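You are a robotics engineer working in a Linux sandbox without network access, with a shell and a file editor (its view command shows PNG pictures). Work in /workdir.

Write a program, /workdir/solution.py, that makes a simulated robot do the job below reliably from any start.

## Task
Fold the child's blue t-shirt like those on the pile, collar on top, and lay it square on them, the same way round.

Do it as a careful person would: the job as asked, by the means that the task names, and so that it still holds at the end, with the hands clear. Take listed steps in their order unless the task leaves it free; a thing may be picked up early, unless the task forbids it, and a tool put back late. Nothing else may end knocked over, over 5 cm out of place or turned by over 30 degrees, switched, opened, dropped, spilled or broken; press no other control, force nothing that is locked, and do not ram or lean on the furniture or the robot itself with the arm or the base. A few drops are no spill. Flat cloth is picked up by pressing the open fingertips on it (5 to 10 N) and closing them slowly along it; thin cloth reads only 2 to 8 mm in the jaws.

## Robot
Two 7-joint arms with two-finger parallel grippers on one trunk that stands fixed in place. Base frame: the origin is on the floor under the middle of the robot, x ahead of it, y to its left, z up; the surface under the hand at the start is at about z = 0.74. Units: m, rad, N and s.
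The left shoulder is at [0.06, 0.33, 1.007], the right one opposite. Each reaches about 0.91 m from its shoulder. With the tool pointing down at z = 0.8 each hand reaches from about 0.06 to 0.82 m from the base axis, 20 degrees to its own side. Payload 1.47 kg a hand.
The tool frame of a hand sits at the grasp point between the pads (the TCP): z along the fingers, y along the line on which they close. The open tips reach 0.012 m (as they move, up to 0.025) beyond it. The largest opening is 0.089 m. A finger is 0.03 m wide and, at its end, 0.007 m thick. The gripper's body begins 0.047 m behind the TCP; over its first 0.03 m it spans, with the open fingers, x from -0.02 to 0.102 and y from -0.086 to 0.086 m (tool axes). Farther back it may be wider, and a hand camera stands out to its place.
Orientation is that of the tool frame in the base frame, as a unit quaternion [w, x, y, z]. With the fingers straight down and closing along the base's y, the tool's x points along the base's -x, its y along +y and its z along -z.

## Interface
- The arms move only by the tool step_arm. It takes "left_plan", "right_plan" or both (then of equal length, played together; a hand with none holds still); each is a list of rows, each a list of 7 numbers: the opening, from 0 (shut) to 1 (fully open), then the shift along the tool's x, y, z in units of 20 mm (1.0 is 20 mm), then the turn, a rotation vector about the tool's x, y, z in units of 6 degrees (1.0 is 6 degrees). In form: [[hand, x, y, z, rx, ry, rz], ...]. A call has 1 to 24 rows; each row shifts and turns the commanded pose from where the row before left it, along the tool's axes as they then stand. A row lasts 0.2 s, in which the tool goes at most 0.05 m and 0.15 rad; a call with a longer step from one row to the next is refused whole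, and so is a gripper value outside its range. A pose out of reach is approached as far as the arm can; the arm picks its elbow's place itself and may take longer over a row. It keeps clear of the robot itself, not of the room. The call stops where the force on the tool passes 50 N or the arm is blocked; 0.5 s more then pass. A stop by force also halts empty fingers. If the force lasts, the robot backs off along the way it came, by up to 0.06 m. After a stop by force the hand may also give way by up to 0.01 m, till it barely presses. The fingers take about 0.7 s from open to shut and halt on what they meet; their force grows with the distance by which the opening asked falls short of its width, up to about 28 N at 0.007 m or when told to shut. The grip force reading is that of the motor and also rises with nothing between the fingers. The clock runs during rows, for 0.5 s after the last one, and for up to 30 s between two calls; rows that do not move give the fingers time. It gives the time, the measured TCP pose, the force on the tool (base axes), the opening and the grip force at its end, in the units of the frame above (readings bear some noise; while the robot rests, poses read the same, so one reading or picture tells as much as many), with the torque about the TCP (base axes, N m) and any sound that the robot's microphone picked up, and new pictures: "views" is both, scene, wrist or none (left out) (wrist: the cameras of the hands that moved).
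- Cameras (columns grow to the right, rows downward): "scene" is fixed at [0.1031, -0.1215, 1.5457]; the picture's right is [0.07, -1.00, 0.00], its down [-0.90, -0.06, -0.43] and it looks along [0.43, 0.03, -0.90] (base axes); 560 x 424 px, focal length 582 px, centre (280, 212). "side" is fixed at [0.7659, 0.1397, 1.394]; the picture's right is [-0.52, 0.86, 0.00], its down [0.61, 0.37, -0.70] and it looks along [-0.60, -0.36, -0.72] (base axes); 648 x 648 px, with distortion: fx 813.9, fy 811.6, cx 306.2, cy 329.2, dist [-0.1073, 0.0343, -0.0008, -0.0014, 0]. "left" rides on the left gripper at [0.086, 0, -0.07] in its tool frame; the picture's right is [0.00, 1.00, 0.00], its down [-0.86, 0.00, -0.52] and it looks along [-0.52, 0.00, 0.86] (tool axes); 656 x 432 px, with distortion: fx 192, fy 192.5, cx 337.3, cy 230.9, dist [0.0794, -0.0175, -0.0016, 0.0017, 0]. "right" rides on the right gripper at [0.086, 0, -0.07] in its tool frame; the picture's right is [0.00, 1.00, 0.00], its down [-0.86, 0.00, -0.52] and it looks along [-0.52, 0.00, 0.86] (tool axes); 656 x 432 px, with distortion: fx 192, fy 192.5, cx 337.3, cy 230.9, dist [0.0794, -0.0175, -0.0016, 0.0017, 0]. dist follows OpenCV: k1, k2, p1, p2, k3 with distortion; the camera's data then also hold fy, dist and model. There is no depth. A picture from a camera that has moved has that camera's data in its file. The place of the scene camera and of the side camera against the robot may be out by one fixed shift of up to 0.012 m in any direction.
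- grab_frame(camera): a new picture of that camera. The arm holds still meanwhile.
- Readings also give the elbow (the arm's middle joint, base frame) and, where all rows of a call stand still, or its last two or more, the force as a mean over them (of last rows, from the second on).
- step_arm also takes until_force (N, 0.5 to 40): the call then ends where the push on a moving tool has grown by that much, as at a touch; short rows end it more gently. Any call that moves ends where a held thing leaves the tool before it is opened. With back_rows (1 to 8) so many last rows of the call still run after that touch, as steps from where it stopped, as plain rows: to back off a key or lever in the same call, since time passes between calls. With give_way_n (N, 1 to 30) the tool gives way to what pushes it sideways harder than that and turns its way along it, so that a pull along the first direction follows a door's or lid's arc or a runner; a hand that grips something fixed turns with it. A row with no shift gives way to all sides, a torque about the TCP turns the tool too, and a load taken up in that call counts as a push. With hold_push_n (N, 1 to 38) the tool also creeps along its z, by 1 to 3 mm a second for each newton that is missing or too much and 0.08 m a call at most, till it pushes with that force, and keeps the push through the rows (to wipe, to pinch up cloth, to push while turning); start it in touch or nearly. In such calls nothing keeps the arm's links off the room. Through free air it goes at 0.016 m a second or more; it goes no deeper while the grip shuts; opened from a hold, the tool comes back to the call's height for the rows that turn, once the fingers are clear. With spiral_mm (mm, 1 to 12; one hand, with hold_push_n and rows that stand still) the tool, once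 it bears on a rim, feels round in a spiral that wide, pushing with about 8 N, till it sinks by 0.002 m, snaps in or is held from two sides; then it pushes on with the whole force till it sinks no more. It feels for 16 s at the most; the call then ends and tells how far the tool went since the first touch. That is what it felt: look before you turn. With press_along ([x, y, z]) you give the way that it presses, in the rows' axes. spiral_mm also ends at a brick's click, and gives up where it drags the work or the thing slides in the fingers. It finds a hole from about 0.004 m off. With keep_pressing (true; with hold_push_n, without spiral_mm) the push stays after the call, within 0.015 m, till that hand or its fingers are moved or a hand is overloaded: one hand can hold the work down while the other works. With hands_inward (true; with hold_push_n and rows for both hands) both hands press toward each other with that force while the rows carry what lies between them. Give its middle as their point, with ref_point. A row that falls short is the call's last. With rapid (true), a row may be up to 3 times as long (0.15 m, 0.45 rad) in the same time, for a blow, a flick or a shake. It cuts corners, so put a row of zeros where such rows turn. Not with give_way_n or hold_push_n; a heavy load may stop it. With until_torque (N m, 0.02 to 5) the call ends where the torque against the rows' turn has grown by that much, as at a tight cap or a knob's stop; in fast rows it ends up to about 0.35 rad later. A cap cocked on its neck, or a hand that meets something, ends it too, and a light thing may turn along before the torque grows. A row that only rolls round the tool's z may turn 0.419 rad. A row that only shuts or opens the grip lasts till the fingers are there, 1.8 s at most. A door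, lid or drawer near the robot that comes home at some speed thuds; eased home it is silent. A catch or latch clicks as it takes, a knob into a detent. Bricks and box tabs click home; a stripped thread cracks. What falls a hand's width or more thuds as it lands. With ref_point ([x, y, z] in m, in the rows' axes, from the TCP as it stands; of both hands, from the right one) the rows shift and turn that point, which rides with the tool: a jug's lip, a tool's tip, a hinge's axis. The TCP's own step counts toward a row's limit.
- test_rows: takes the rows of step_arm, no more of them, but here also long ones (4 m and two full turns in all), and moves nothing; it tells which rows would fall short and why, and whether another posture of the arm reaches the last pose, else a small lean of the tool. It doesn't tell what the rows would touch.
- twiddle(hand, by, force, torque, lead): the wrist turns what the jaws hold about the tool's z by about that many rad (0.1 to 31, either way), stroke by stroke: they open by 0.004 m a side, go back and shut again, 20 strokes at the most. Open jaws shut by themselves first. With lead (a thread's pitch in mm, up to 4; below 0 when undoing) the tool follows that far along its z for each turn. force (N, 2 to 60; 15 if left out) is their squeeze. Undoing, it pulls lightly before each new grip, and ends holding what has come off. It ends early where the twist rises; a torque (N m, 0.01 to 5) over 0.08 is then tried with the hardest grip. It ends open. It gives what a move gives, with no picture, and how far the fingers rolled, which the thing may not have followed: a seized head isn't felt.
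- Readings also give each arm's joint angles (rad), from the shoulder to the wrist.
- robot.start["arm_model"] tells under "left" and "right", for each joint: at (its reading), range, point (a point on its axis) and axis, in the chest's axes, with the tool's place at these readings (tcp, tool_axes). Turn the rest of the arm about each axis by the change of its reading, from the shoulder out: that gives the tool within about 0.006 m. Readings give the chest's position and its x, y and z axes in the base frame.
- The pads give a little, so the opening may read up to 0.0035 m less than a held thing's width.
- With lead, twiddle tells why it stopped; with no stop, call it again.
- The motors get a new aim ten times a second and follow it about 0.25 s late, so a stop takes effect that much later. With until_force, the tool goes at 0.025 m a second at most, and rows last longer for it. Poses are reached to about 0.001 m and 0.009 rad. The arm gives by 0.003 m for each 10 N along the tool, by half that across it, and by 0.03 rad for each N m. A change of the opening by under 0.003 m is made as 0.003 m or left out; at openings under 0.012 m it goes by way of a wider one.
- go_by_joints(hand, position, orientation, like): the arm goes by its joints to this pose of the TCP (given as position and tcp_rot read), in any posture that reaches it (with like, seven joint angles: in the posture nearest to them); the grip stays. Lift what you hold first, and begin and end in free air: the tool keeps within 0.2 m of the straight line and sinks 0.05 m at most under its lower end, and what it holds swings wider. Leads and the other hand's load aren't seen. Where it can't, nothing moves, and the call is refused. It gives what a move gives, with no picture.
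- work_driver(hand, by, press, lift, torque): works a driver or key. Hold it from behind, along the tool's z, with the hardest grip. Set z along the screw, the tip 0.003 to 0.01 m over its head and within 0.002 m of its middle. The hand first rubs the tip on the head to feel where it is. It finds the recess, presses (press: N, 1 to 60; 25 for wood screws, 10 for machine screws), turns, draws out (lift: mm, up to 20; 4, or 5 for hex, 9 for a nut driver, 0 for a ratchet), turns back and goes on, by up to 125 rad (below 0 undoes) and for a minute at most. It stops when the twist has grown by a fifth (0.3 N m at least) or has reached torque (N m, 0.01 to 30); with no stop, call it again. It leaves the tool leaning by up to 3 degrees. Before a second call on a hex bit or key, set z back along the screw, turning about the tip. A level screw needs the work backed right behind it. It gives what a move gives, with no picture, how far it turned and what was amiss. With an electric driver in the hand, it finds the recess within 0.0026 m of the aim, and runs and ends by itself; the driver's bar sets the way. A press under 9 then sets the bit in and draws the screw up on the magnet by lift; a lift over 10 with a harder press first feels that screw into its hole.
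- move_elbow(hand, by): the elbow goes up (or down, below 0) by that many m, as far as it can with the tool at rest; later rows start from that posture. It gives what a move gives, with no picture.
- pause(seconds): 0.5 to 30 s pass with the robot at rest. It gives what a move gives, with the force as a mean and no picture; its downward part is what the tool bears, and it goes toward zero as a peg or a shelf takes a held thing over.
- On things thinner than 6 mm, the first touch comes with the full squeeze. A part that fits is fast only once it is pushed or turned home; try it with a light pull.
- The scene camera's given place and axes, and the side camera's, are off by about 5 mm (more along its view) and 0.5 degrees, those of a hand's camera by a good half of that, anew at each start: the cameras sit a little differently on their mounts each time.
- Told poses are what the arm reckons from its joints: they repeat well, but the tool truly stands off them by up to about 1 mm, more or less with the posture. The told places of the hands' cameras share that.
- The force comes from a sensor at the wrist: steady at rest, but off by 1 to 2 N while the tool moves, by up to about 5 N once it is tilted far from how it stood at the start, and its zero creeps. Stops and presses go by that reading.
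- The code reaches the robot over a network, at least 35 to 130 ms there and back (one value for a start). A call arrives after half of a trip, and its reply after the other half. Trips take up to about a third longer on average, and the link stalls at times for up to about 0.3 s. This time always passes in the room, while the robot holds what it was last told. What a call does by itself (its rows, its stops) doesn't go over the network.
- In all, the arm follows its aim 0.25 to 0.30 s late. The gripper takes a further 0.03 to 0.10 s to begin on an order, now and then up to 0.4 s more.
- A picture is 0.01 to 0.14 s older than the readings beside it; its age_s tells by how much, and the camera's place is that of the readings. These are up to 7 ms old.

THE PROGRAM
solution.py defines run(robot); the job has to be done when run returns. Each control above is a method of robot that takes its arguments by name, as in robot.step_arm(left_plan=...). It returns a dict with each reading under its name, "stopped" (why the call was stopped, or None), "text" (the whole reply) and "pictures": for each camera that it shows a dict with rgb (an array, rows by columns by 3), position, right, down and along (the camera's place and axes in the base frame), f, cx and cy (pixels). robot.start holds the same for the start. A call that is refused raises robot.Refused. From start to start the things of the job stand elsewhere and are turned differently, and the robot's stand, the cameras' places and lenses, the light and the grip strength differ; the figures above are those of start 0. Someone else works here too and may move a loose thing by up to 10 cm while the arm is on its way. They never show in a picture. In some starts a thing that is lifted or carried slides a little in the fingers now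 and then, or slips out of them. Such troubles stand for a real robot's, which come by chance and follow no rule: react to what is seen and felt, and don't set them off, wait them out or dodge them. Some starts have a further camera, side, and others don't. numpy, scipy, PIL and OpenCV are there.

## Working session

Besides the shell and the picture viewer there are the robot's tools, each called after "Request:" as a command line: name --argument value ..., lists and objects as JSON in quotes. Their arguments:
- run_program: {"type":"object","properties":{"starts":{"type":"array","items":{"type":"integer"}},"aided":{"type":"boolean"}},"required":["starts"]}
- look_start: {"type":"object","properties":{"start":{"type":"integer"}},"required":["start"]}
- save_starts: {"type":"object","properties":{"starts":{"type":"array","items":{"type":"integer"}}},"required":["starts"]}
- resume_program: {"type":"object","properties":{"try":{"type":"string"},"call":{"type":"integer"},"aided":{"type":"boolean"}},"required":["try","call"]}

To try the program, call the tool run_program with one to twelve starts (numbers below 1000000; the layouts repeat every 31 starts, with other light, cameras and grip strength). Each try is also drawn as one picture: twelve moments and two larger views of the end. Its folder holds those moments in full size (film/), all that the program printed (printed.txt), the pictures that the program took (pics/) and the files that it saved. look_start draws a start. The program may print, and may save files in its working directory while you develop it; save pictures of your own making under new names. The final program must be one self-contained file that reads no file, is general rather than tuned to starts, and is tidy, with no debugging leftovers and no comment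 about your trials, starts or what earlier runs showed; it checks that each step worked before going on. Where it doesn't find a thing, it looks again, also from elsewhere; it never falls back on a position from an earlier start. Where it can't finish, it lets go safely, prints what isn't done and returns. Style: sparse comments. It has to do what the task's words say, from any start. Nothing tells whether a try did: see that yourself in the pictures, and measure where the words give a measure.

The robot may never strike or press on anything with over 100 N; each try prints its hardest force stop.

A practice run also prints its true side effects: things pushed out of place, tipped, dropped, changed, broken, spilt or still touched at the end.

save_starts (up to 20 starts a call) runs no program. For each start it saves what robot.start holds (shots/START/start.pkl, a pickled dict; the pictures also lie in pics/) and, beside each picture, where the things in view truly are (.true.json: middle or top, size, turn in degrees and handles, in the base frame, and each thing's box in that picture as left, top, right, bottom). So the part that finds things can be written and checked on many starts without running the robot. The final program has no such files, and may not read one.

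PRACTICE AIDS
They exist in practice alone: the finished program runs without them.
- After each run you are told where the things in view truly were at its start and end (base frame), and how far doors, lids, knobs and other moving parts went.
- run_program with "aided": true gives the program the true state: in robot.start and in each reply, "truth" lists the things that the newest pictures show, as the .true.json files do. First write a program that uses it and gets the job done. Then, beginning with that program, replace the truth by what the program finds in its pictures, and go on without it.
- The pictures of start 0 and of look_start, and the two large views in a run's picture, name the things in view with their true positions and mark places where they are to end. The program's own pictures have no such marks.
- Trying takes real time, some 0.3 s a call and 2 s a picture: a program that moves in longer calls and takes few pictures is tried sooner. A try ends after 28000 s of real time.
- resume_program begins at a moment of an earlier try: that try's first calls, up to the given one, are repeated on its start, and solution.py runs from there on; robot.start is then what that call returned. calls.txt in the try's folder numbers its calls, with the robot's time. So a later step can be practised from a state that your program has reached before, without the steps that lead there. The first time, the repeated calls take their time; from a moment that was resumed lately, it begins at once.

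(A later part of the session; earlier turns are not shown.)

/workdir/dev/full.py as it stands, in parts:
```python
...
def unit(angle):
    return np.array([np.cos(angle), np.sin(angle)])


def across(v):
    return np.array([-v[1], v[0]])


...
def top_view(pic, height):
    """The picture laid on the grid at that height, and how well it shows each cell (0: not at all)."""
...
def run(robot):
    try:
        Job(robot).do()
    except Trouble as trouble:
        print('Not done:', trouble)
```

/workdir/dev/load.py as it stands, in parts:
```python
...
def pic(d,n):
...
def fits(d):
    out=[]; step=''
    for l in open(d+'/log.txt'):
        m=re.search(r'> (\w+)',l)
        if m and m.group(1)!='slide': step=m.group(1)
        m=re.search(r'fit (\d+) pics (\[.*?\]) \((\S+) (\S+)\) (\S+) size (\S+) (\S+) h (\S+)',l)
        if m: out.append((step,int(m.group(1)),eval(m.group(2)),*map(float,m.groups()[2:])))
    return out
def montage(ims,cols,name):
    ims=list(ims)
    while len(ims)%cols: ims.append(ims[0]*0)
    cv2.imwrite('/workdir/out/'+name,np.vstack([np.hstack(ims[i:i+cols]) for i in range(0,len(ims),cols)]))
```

```bash
cd /workdir && cat runs/036_start45/log.txt | cut -c1-220; cd dev; cat > seq.py <<'EOF'
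from load import *
# seq.py run...: every fit of these runs as a contrast-raised top view in the frame of the given pile (x y deg)
P=list(map(float,sys.argv[1].split(','))); ims=[]
for r in sys.argv[2:]:
    d=glob.glob(f'/workdir/runs/{r}*')[0]
    for f in fits(d):
        if np.hypot(f[3]-P[0],f[4]-P[1])>0.05 or f[8]<0.78: continue
        p=pic(d,f[2][0]); c=np.array(P[:2]); u=S.unit(P[2]*S.DEG); v=S.across(u)
        g=np.mgrid[0:300,0:260]; G=c+((150-g[0])[...,None]*u+(130-g[1])[...,None]*v)*0.001
        old=S.GRID; S.GRID=G; p['hidden']=[]; rgb,w=S.top_view(p,0.795); S.GRID=old
        m=np.median(rgb[100:200,80:180].reshape(-1,3),axis=0); im=np.uint8(np.clip((rgb-m)*1.8+m*125/m.mean(),0,255))[...,::-1].copy()
        cv2.rectangle(im,(130-94,150-114),(130+94,150+114),(0,0,255),1)
        cv2.putText(im,r+' %d'%f[1],(3,16),0,0.6,(0,0,255),2); ims.append(im)
montage(ims,min(6,len(ims)),'m.png')
EOF
python seq.py 0.412,-0.443,-8 036
```

```text
 166.8      T own [[0.525, -0.393], [0.517, -0.497], [0.441, -0.414], [0.44, -0.479]] cor [[0.314, -0.521], [0.515, -0.554], [0.531, -0.349], [0.336, -0.347]] top 0.823 neck [0.522, -0.455, 0.789]
 166.8      P [0.412, -0.443, 0.771] -8.0
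 166.8    fit 1 pics [2] (0.422 -0.443) -5.7 size 0.220 0.196 h 0.795 mis [0.126, 0.034, 0.006] 
 170.7       call 5 r tip [0.422, -0.444, 0.785] F [0.3, 0.6, 0.2] w 0.0887 j3 -2.2 
 172.1       call 6 r tip [0.423, -0.444, 0.781] F [0.1, 0.1, 0.9] w 0.0887 j3 -2.2 
 173.5       call 7 r tip [0.423, -0.444, 0.78] F [0.1, -0.1, 1.2] w 0.0887 j3 -2.2 
 174.9       call 8 r tip [0.423, -0.444, 0.779] F [0.2, 0.1, 1.6] w 0.0887 j3 -2.2 
 176.1       call 9 r tip [0.411, -0.443, 0.778] F [1.6, -0.2, 1.5] w 0.0887 j3 -2.2 
 178.7      T own [[0.525, -0.393], [0.516, -0.497], [0.438, -0.414], [0.437, -0.477]] cor [[0.313, -0.521], [0.515, -0.554], [0.531, -0.349], [0.336, -0.343]] top 0.821 neck [0.517, -0.454, 0.788]
 178.7      P [0.412, -0.443, 0.771] -8.0
 178.7    fit 2 pics [4] (0.421 -0.443) -5.7 size 0.216 0.196 h 0.795 mis [0.124, 0.031, 0.002] 
 182.5       call 15 r tip [0.421, -0.442, 0.785] F [0.1, 0.2, 0.0] w 0.0887 j3 -2.1 
 183.9       call 16 r tip [0.421, -0.442, 0.781] F [0.2, 0.0, 0.4] w 0.0887 j3 -2.1 
 185.3       call 17 r tip [0.421, -0.442, 0.779] F [0.1, 0.2, 1.6] w 0.0887 j3 -2.1 
 186.5       call 18 r tip [0.422, -0.432, 0.778] F [-0.1, -1.1, 1.5] w 0.0887 j3 -2.1 
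 189.9      T own [[0.526, -0.388], [0.516, -0.497], [0.439, -0.413], [0.439, -0.472]] cor [[0.313, -0.521], [0.515, -0.554], [0.532, -0.346], [0.334, -0.341]] top 0.821 neck [0.517, -0.45, 0.788]
 189.9      P [0.412, -0.443, 0.771] -8.0
 189.9    fit 3 pics [6] (0.422 -0.441) -5.6 size 0.216 0.199 h 0.795 mis [0.124, 0.032, 0.002] 
 194.6       call 24 r tip [0.422, -0.442, 0.78] F [0.3, 0.2, 0.2] w 0.0887 j3 -2.0 
 195.9       call 25 r tip [0.422, -0.443, 0.776] F [-1.9, 0.5, 5.1] w 0.0891 j3 -2.0 
 197.1       call 26 r tip [0.42, -0.451, 0.775] F [0.6, 2.3, 3.2] w 0.0901 j3 -2.0 
 199.7      T own [[0.526, -0.388], [0.517, -0.497], [0.439, -0.416], [0.439, -0.473]] cor [[0.313, -0.521], [0.515, -0.554], [0.532, -0.347], [0.335, -0.341]] top 0.819 neck [0.518, -0.451, 0.789]
 199.7      P [0.412, -0.443, 0.771] -8.0
 199.7    fit 4 pics [8] (0.422 -0.442) -5.5 size 0.216 0.198 h 0.795 mis [0.123, 0.032, 0.002] 
 203.6       call 32 r tip [0.42, -0.443, 0.783] F [0.2, 0.4, 0.4] w 0.0887 j3 -1.9 
 205.0       call 33 r tip [0.42, -0.443, 0.778] F [-0.1, 0.4, 1.6] w 0.0887 j3 -1.9 
 206.4       call 34 r tip [0.421, -0.443, 0.777] F [-0.9, 1.1, 3.0] w 0.0891 j3 -1.9 
 207.2       call 35 r tip [0.422, -0.443, 0.777] F [-1.1, 0.0, 3.5] w 0.0887 j3 -1.8 
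 209.9      T own [[0.526, -0.388], [0.517, -0.497], [0.439, -0.417], [0.44, -0.474]] cor [[0.313, -0.522], [0.515, -0.554], [0.532, -0.347], [0.335, -0.341]] top 0.819 neck [0.518, -0.451, 0.789]
 209.9      P [0.412, -0.443, 0.771] -8.0
 209.9    fit 5 pics [10] (0.422 -0.442) -5.7 size 0.216 0.199 h 0.795 mis [0.127, 0.036, 0.003] 
 209.9      T own [[0.526, -0.388], [0.517, -0.497], [0.439, -0.417], [0.44, -0.474]] cor [[0.313, -0.522], [0.515, -0.554], [0.532, -0.347], [0.335, -0.341]] top 0.819 neck [0.518, -0.451, 0.789]
```

View /workdir/out/m.png

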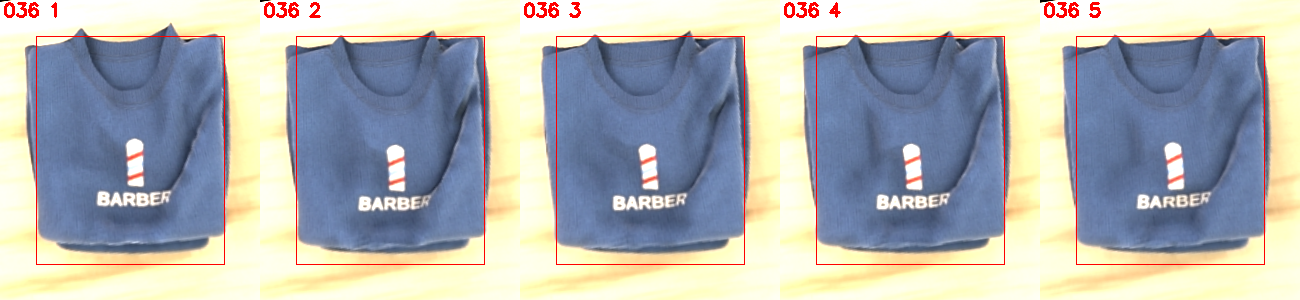

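```bash
cd /workdir && for d in runs/026_start42 runs/031_start48; do grep -n -B7 -A3 '!!' $d/log.txt | cut -c1-230; echo; done; grep -l '!!' runs/02[0-9]*/log.txt runs/03*/log.txt; grep -h 'left the tool' runs/026*/log.txt runs/031*/log.txt | cut -c1-250 | head
```

```text
27-  52.7    fit 11 pics [14] (0.261 0.006) 8.7 size 0.442 0.348 h 0.742 mis [0.055, 0.001, 0.0] 
28-  52.7    fit 12 pics [15] (0.244 0.007) 8.7 size 0.442 0.348 h 0.742 mis [0.033, 0.0, 0.0] 
29-  56.0       call 34 l tip [0.564, 0.293, 0.742] F [0.0, 0.3, -0.1] w 0.0391 j3 0.2 r tip [0.239, 0.16, 0.742] F [-0.3, 0.1, 0.9] w 0.0360 j3 0.7 
30-  57.4       call 35 l tip [0.565, 0.294, 0.741] F [-1.9, 1.0, 5.8] w 0.0397 j3 0.2 r tip [0.239, 0.161, 0.741] F [-0.3, 0.3, 4.5] w 0.0363 j3 0.7 
31-  57.4    fit 13 pics [16] (0.261 0.006) 8.7 size 0.442 0.348 h 0.742 mis [0.057, 0.004, 0.002] 
32-  57.4    fit 14 pics [17] (0.244 0.007) 8.7 size 0.442 0.348 h 0.742 mis [0.044, 0.0, 0.0] 
33-  60.6       call 38 l tip [0.564, 0.276, 0.741] F [-0.1, 2.0, 5.8] w 0.0019 j3 0.2 r tip [0.242, 0.146, 0.742] F [-0.3, 0.9, 6.3] w 0.0040 j3 0.7 
34:  60.6 !! fold_side a pinch holds too little cloth
35-  60.6 ['left_joint angles: [-0.15, 0.449, 0.225, 2.101, 0.016, 0.597, 0.012]', 'right_joint angles: [0.597, 0.621, 0.684, 1.953, -0.583, 0.864, 1.47]']
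36-  60.6 > let_go
37-  67.4    fit 15 pics [18, 19] (0.254 0.001) 9.0 size 0.442 0.182 h 0.742 mis [0.219, 0.185, 0.184] NO MATCH

27-  49.5    fit 11 pics [14] (0.263 0.066) 8.3 size 0.447 0.352 h 0.742 mis [0.043, 0.0, 0.0] 
28-  49.5    fit 12 pics [15] (0.260 0.063) 8.3 size 0.447 0.352 h 0.742 mis [0.035, 0.0, 0.0] 
29-  52.5       call 34 l tip [0.571, 0.355, 0.742] F [0.7, 0.2, 2.1] w 0.0383 j3 0.2 r tip [0.256, 0.219, 0.742] F [-0.4, -0.5, 3.0] w 0.0356 j3 0.7 
30-  53.9       call 35 l tip [0.571, 0.356, 0.742] F [-1.1, 0.8, 5.7] w 0.0389 j3 0.2 r tip [0.255, 0.22, 0.741] F [-0.8, 0.0, 5.5] w 0.0359 j3 0.7 
31-  53.9    fit 13 pics [16] (0.263 0.066) 8.3 size 0.447 0.352 h 0.742 mis [0.054, 0.0, 0.0] 
32-  53.9    fit 14 pics [17] (0.260 0.063) 8.3 size 0.447 0.352 h 0.742 mis [0.049, 0.0, 0.0] 
33-  57.0       call 38 l tip [0.571, 0.337, 0.742] F [0.8, 1.7, 6.0] w 0.0019 j3 0.2 r tip [0.258, 0.204, 0.742] F [0.4, 1.4, 4.8] w 0.0035 j3 0.7 
34:  57.0 !! fold_side a pinch holds too little cloth
35-  57.0 ['left_joint angles: [-0.232, 0.459, 0.187, 2.075, 0.04, 0.621, -0.133]', 'right_joint angles: [0.696, 0.789, 0.66, 1.669, -0.609, 0.993, 1.464]']
36-  57.0 > let_go
37-  64.4    fit 15 pics [18, 19] (0.263 0.067) 7.8 size 0.447 0.184 h 0.742 mis [0.229, 0.183, 0.183] NO MATCH

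runs/022_start18/log.txt
runs/023_start12/log.txt
runs/023_start2/log.txt
runs/023_start26/log.txt
runs/023_start30/log.txt
runs/023_start8/log.txt
runs/026_start42/log.txt
runs/031_start48/log.txt
 141.1       call 83 r tip [0.607, -0.521, 0.822] F [0.2, 0.2, -0.8] w 0.0884 j3 -0.9 stopped in row 3 (right hand): the held thing left the tool; the commanded pose is now the measured one
 130.1       call 75 r tip [0.668, -0.312, 0.822] F [-0.7, -0.6, -0.6] w 0.0884 j3 -0.7 stopped in row 3 (right hand): the held thing left the tool; the commanded pose is now the measured one
 126.8       call 75 r tip [0.664, -0.348, 0.821] F [0.1, 0.0, -0.4] w 0.0883 j3 -0.7 stopped in row 3 (right hand): the held thing left the tool; the commanded pose is now the measured one
 145.0       call 83 r tip [0.657, -0.383, 0.815] F [0.1, 0.9, 0.0] w 0.0888 j3 -0.8 stopped in row 3 (right hand): the held thing left the tool; the commanded pose is now the measured one
 146.2       call 83 r tip [0.615, -0.367, 0.822] F [-0.5, 0.3, -0.7] w 0.0884 j3 -0.7 stopped in row 3 (right hand): the held thing left the tool; the commanded pose is now the measured one
 142.0       call 84 r tip [0.699, -0.398, 0.822] F [-0.1, -0.2, -0.2] w 0.0883 j3 -0.7 stopped in row 3 (right hand): the held thing left the tool; the commanded pose is now the measured one
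 143.4       call 83 r tip [0.685, -0.357, 0.822] F [-0.3, -0.1, 0.0] w 0.0888 j3 -0.6 stopped in row 3 (right hand): the held thing left the tool; the commanded pose is now the measured one
 161.1       call 97 r tip [0.654, -0.381, 0.824] F [-0.1, 0.3, 1.2] w 0.0888 j3 -0.7 stopped in row 3 (right hand): the held thing left the tool; the commanded pose is now the measured one
 134.7       call 75 r tip [0.618, -0.283, 0.824] F [0.0, 0.7, 0.4] w 0.0889 j3 -1.1 stopped in row 3 (right hand): the held thing left the tool; the commanded pose is now the measured one
 133.1       call 83 r tip [0.674, -0.258, 0.822] F [0.0, 0.7, -0.3] w 0.0887 j3 -0.6 stopped in row 3 (right hand): the held thing left the tool; the commanded pose is now the measured one
```

```bash
cd /workdir && for d in runs/031_start*; do echo -n "${d##*start}: "; grep -E '> (fold|lift)|call .* w 0.0[01]' $d/log.txt | sed -E 's/.*> (.*)/\n   \1:/; s/.*call [0-9]+ //; s/tip [^F]*F [^w]*w //g; s/ j3 [-0-9.]+//g; s/0\.00//g' | tr '\n' '|' | sed 's/  */ /g'; echo; done
```

```text
43: | fold_side right:|l 48 r 24 |l 48 r 24 |l 45 r 24 || fold_side left:|l 24 r 33 |l 24 r 33 |l 24 r 33 || fold_across:|l 63 r 75 |l 60 r 36 |l 60 r 36 |l 63 r 36 || lift_onto_pile:|r 69 |r 39 |
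44: | fold_side right:|l 32 r 25 |l 32 r 25 |l 32 r 25 || fold_side left:|l 29 r 36 |l 29 r 36 |l 29 r 36 || fold_across:|l 65 r 72 |l 61 r 40 |l 43 r 40 |l 47 r 40 || lift_onto_pile:|r 68 |r 40 |
45: | fold_side right:|l 25 r 21 |l 25 r 21 |l 25 r 21 || fold_side left:|l 25 r 44 |l 25 r 44 |l 25 r 44 || fold_across:|l 76 r 84 |l 40 r 40 |l 36 r 40 |l 40 r 40 || lift_onto_pile:|r 72 |r 36 |
46: | fold_side right:|l 47 r 25 |l 47 r 25 |l 47 r 25 || fold_side left:|l 25 r 25 |l 25 r 25 |l 25 r 25 || fold_across:|l 76 r 65 |l 36 r 61 |l 36 r 61 |l 40 r 61 || lift_onto_pile:|r 86 |r 72 |
47: | fold_side right:|l 44 r 40 |l 44 r 40 |l 40 r 40 || fold_side left:|l 23 r 36 |l 23 r 36 |l 23 r 36 || fold_across:|l 40 r 60 |l 36 r 40 |l 36 r 36 |l 36 r 40 || lift_onto_pile:|r 75 |r 48 |
48: | fold_side right:|l 41 r 32 |l 35 r 27 |l 35 r 27 || fold_side left:|l 19 r 35 || fold_side left:|l 24 r 57 |l 24 r 32 |l 24 r 32 || fold_across:|l 73 r 73 |l 35 r 43 |l 35 r 43 |l 35 r 43 || lift_onto_pile:|r 65 |r 35 |
49: | fold_side right:|l 56 r 20 |l 56 r 20 |l 56 r 20 || fold_side left:|l 20 r 29 |l 20 r 29 |l 20 r 29 || fold_across:|l 76 r 72 |l 68 r 59 |l 68 r 59 |l 72 r 59 || lift_onto_pile:|r 85 |r 36 |
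50: | fold_side right:|l 27 r 27 |l 27 r 27 |l 27 r 27 || fold_side left:|l 27 r 27 |l 27 r 27 |l 27 r 27 || fold_across:|l 63 r 63 |l 44 r 40 |l 44 r 40 |l 44 r 40 || lift_onto_pile:|r 84 |r 71 |
51: | fold_side right:|l 32 r 21 |l 32 r 21 |l 32 r 21 || fold_side left:|l 24 r 38 |l 24 r 38 |l 24 r 38 || fold_across:|l 77 r 77 |l 35 r 38 |l 35 r 38 |l 35 r 38 || lift_onto_pile:|r 73 |r 66 |
52: | fold_side right:|l 49 r 24 |l 49 r 24 |l 46 r 24 || fold_side left:|l 24 r 56 |l 24 r 56 |l 24 r 56 || fold_across:|l 63 r 73 |l 32 r 38 |l 32 r 38 |l 32 r 38 || lift_onto_pile:|r 73 |r 59 |
53: | fold_side right:|l 61 r 23 |l 61 r 23 |l 61 r 23 || fold_side left:|l 20 r 64 |l 20 r 61 |l 20 r 61 || fold_across:|l 75 r 84 |l 67 r 43 |l 67 r 43 |l 72 r 43 || lift_onto_pile:|r 67 |r 41 |
54: | fold_side right:|l 44 r 24 |l 44 r 24 |l 44 r 20 || fold_side left:|l 20 r 27 |l 20 r 27 |l 20 r 27 || fold_across:|l 71 r 68 |l 65 r 37 |l 65 r 37 |l 68 r 37 || lift_onto_pile:|r 82 |r 65 |
```

```bash
cd /workdir && grep -B1 '!!' runs/022_start18/log.txt runs/023*/log.txt | cut -c1-260; echo; grep -ohE ' w 0\.00[0-9]+' runs/01[5-9]*/log.txt runs/02*/log.txt runs/03*/log.txt | sort | uniq -c | head -30 | tr '\n' ';'; grep -E ' w 0\.00[01][0-9]' runs/0[12]*/log.txt | cut -c1-200 | head -30
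```

```text
runs/022_start18/log.txt-  24.9 > fold_side right
runs/022_start18/log.txt:  27.7 !! fold_side the left hand fell short of its aim
--
runs/023_start12/log.txt- 159.9      T own [[0.778, -0.274], [0.802, -0.348], [0.724, -0.325], [0.731, -0.348]] cor [[0.589, -0.287], [0.644, -0.462], [0.827, -0.393], [0.759, -0.214]] top 0.799 neck [0.772, -0.38, 0.768]
runs/023_start12/log.txt: 159.9 !! set_behind_pile the folded shirt does not line up with the pile
--
runs/023_start2/log.txt-  78.1    fit 15 pics [24, 25] (0.243 -0.010) 7.8 size 0.443 0.188 h 0.742 mis [0.233, 0.125, 0.07] NO MATCH
runs/023_start2/log.txt:  78.1 !! find_shirt the shirt does not lie as it should
runs/023_start2/log.txt-  78.1 ['left_joint angles: [0.171, -0.45, 0.356, 2.145, 0.042, 1.225, 0.501]', 'right_joint angles: [-0.147, -0.661, 0.272, 2.307, 0.157, 1.248, 0.058]']
runs/023_start2/log.txt:  78.1 !! fold_side the shirt does not lie as it should
--
runs/023_start26/log.txt-  78.6    fit 15 pics [24, 25] (0.312 0.109) 4.1 size 0.446 0.189 h 0.742 mis [0.257, 0.189, 0.12] NO MATCH
runs/023_start26/log.txt:  78.6 !! find_shirt the shirt does not lie as it should
runs/023_start26/log.txt-  78.6 ['left_joint angles: [0.278, -0.435, 0.272, 2.145, -0.003, 1.222, 0.538]', 'right_joint angles: [-0.122, -0.651, 0.251, 2.302, 0.136, 1.246, 0.07]']
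runs/023_start26/log.txt:  78.6 !! fold_side the shirt does not lie as it should
--
runs/023_start30/log.txt- 141.2       call 90 l tip [0.42, 0.301, 1.0] F [-0.1, -0.2, 0.1] w 0.0885 j3 -0.3 r tip [0.681, -0.522, 0.823] F [0.6, 0.1, 0.6] w 0.0889 j3 -0.6 stopped in row 3 (right hand): the held thing left the tool; the commanded pose is now t
runs/023_start30/log.txt: 141.2 !! find_packet the move was stopped (stopped in row 3 (right hand): the held thing left the tool; the commanded pose is now the measured one)
runs/023_start30/log.txt- 141.2 ['left_joint angles: [0.482, -0.422, -0.337, 2.258, -0.14, 1.288, 0.211]', 'right_joint angles: [0.077, 0.813, -0.562, 1.316, 0.433, 1.133, -0.19]', 'stopped in row 3 (right hand): the held thing left the tool; the commanded pos
runs/023_start30/log.txt: 141.2 !! set_behind_pile the move was stopped (stopped in row 3 (right hand): the held thing left the tool; the commanded pose is now the measured one)
--
runs/023_start8/log.txt- 138.9       call 89 l tip [0.42, 0.3, 1.0] F [0.1, 0.1, 0.1] w 0.0888 j3 -0.7 r tip [0.617, -0.368, 0.831] F [-0.2, -0.3, 0.1] w 0.0888 j3 -0.6 stopped in row 4 (right hand): the held thing left the tool; the commanded pose is now the 
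runs/023_start8/log.txt: 138.9 !! find_packet the move was stopped (stopped in row 4 (right hand): the held thing left the tool; the commanded pose is now the measured one)
runs/023_start8/log.txt- 138.9 ['left_joint angles: [0.885, -0.524, -0.651, 2.251, -0.316, 1.332, 0.38]', 'right_joint angles: [0.415, 0.475, -0.55, 1.817, 0.293, 0.935, -0.312]', 'stopped in row 4 (right hand): the held thing left the tool; the commanded pose
runs/023_start8/log.txt: 138.9 !! set_behind_pile the move was stopped (stopped in row 4 (right hand): the held thing left the tool; the commanded pose is now the measured one)

      3  w 0.0000;      1  w 0.0012;      3  w 0.0013;      4  w 0.0015;      2  w 0.0019;     31  w 0.0020;      9  w 0.0021;     25  w 0.0023;     32  w 0.0024;     32  w 0.0025;      6  w 0.0026;     59  w 0.0027;     22  w 0.0028;     13  w 0.0029;     25  w 0.0031;     34  w 0.0032;      3  w 0.0033;     20  w 0.0035;     57  w 0.0036;      9  w 0.0037;      9  w 0.0038;      8  w 0.0039;     48  w 0.0040;     21  w 0.0041;     14  w 0.0043;     29  w 0.0044;     12  w 0.0045;      1  w 0.0046;      8  w 0.0047;     13  w 0.0048;runs/023_start12/log.txt:  93.3       call 62 l tip [0.703, 0.1, 0.755] F [-0.5, -0.3, -0.1] w 0.0023 j3 0.3 r tip [0.695, -0.037, 0.753] F [-0.1, 0.1, -0.1] w 0.0000 j3 0.3 
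runs/023_start12/log.txt:  96.0       call 63 l tip [0.49, 0.113, 0.971] F [-0.2, -0.2, 0.0] w 0.0023 j3 0.4 r tip [0.482, -0.024, 0.969] F [-0.2, -0.1, 0.4] w 0.0000 j3 0.5 
runs/023_start12/log.txt:  99.5       call 66 l tip [0.292, 0.137, 0.757] F [0.3, -0.5, 1.3] w 0.0023 j3 0.7 r tip [0.276, 0.0, 0.755] F [-0.2, 0.1, 0.1] w 0.0000 j3 0.1 
runs/023_start13/log.txt:  33.3       call 31 l tip [0.294, 0.043, 0.742] F [0.1, -1.5, 5.1] w 0.0041 j3 0.8 r tip [0.607, -0.104, 0.741] F [0.1, -1.8, 6.1] w 0.0015 j3 0.2 
runs/023_start13/log.txt:  36.5       call 32 l tip [0.308, 0.136, 0.749] F [0.0, 0.1, 0.8] w 0.0041 j3 0.7 r tip [0.651, 0.162, 0.752] F [0.3, 0.0, 2.3] w 0.0012 j3 0.1 
runs/023_start18/log.txt: 102.6       call 70 l tip [0.689, 0.094, 0.754] F [0.3, -0.3, -0.1] w 0.0015 j3 0.3 r tip [0.697, -0.038, 0.755] F [-0.3, 0.2, -0.4] w 0.0035 j3 0.4 
runs/023_start18/log.txt: 106.0       call 71 l tip [0.48, 0.079, 0.966] F [0.1, 0.0, -0.2] w 0.0015 j3 0.5 r tip [0.49, -0.051, 0.968] F [0.2, 0.3, -0.3] w 0.0035 j3 0.6 
runs/023_start18/log.txt: 110.1       call 74 l tip [0.269, 0.055, 0.756] F [-0.1, -0.1, 0.2] w 0.0015 j3 0.9 r tip [0.283, -0.075, 0.756] F [0.4, 0.5, 0.9] w 0.0035 j3 0.9 
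runs/023_start8/log.txt:  99.5       call 70 l tip [0.696, 0.073, 0.753] F [0.1, 0.3, 0.4] w 0.0013 j3 0.3 r tip [0.692, -0.056, 0.754] F [0.0, 0.1, -0.3] w 0.0032 j3 0.4 
runs/023_start8/log.txt: 102.3       call 71 l tip [0.484, 0.066, 0.97] F [-0.3, -0.1, 0.0] w 0.0013 j3 0.5 r tip [0.488, -0.062, 0.962] F [-0.1, -0.2, -0.3] w 0.0032 j3 0.6 
runs/023_start8/log.txt: 105.5       call 74 l tip [0.264, 0.049, 0.756] F [0.2, -0.5, 0.7] w 0.0013 j3 0.9 r tip [0.281, -0.077, 0.756] F [0.5, -0.2, 1.7] w 0.0036 j3 0.9 
runs/026_start42/log.txt:  60.6       call 38 l tip [0.564, 0.276, 0.741] F [-0.1, 2.0, 5.8] w 0.0019 j3 0.2 r tip [0.242, 0.146, 0.742] F [-0.3, 0.9, 6.3] w 0.0040 j3 0.7 
```

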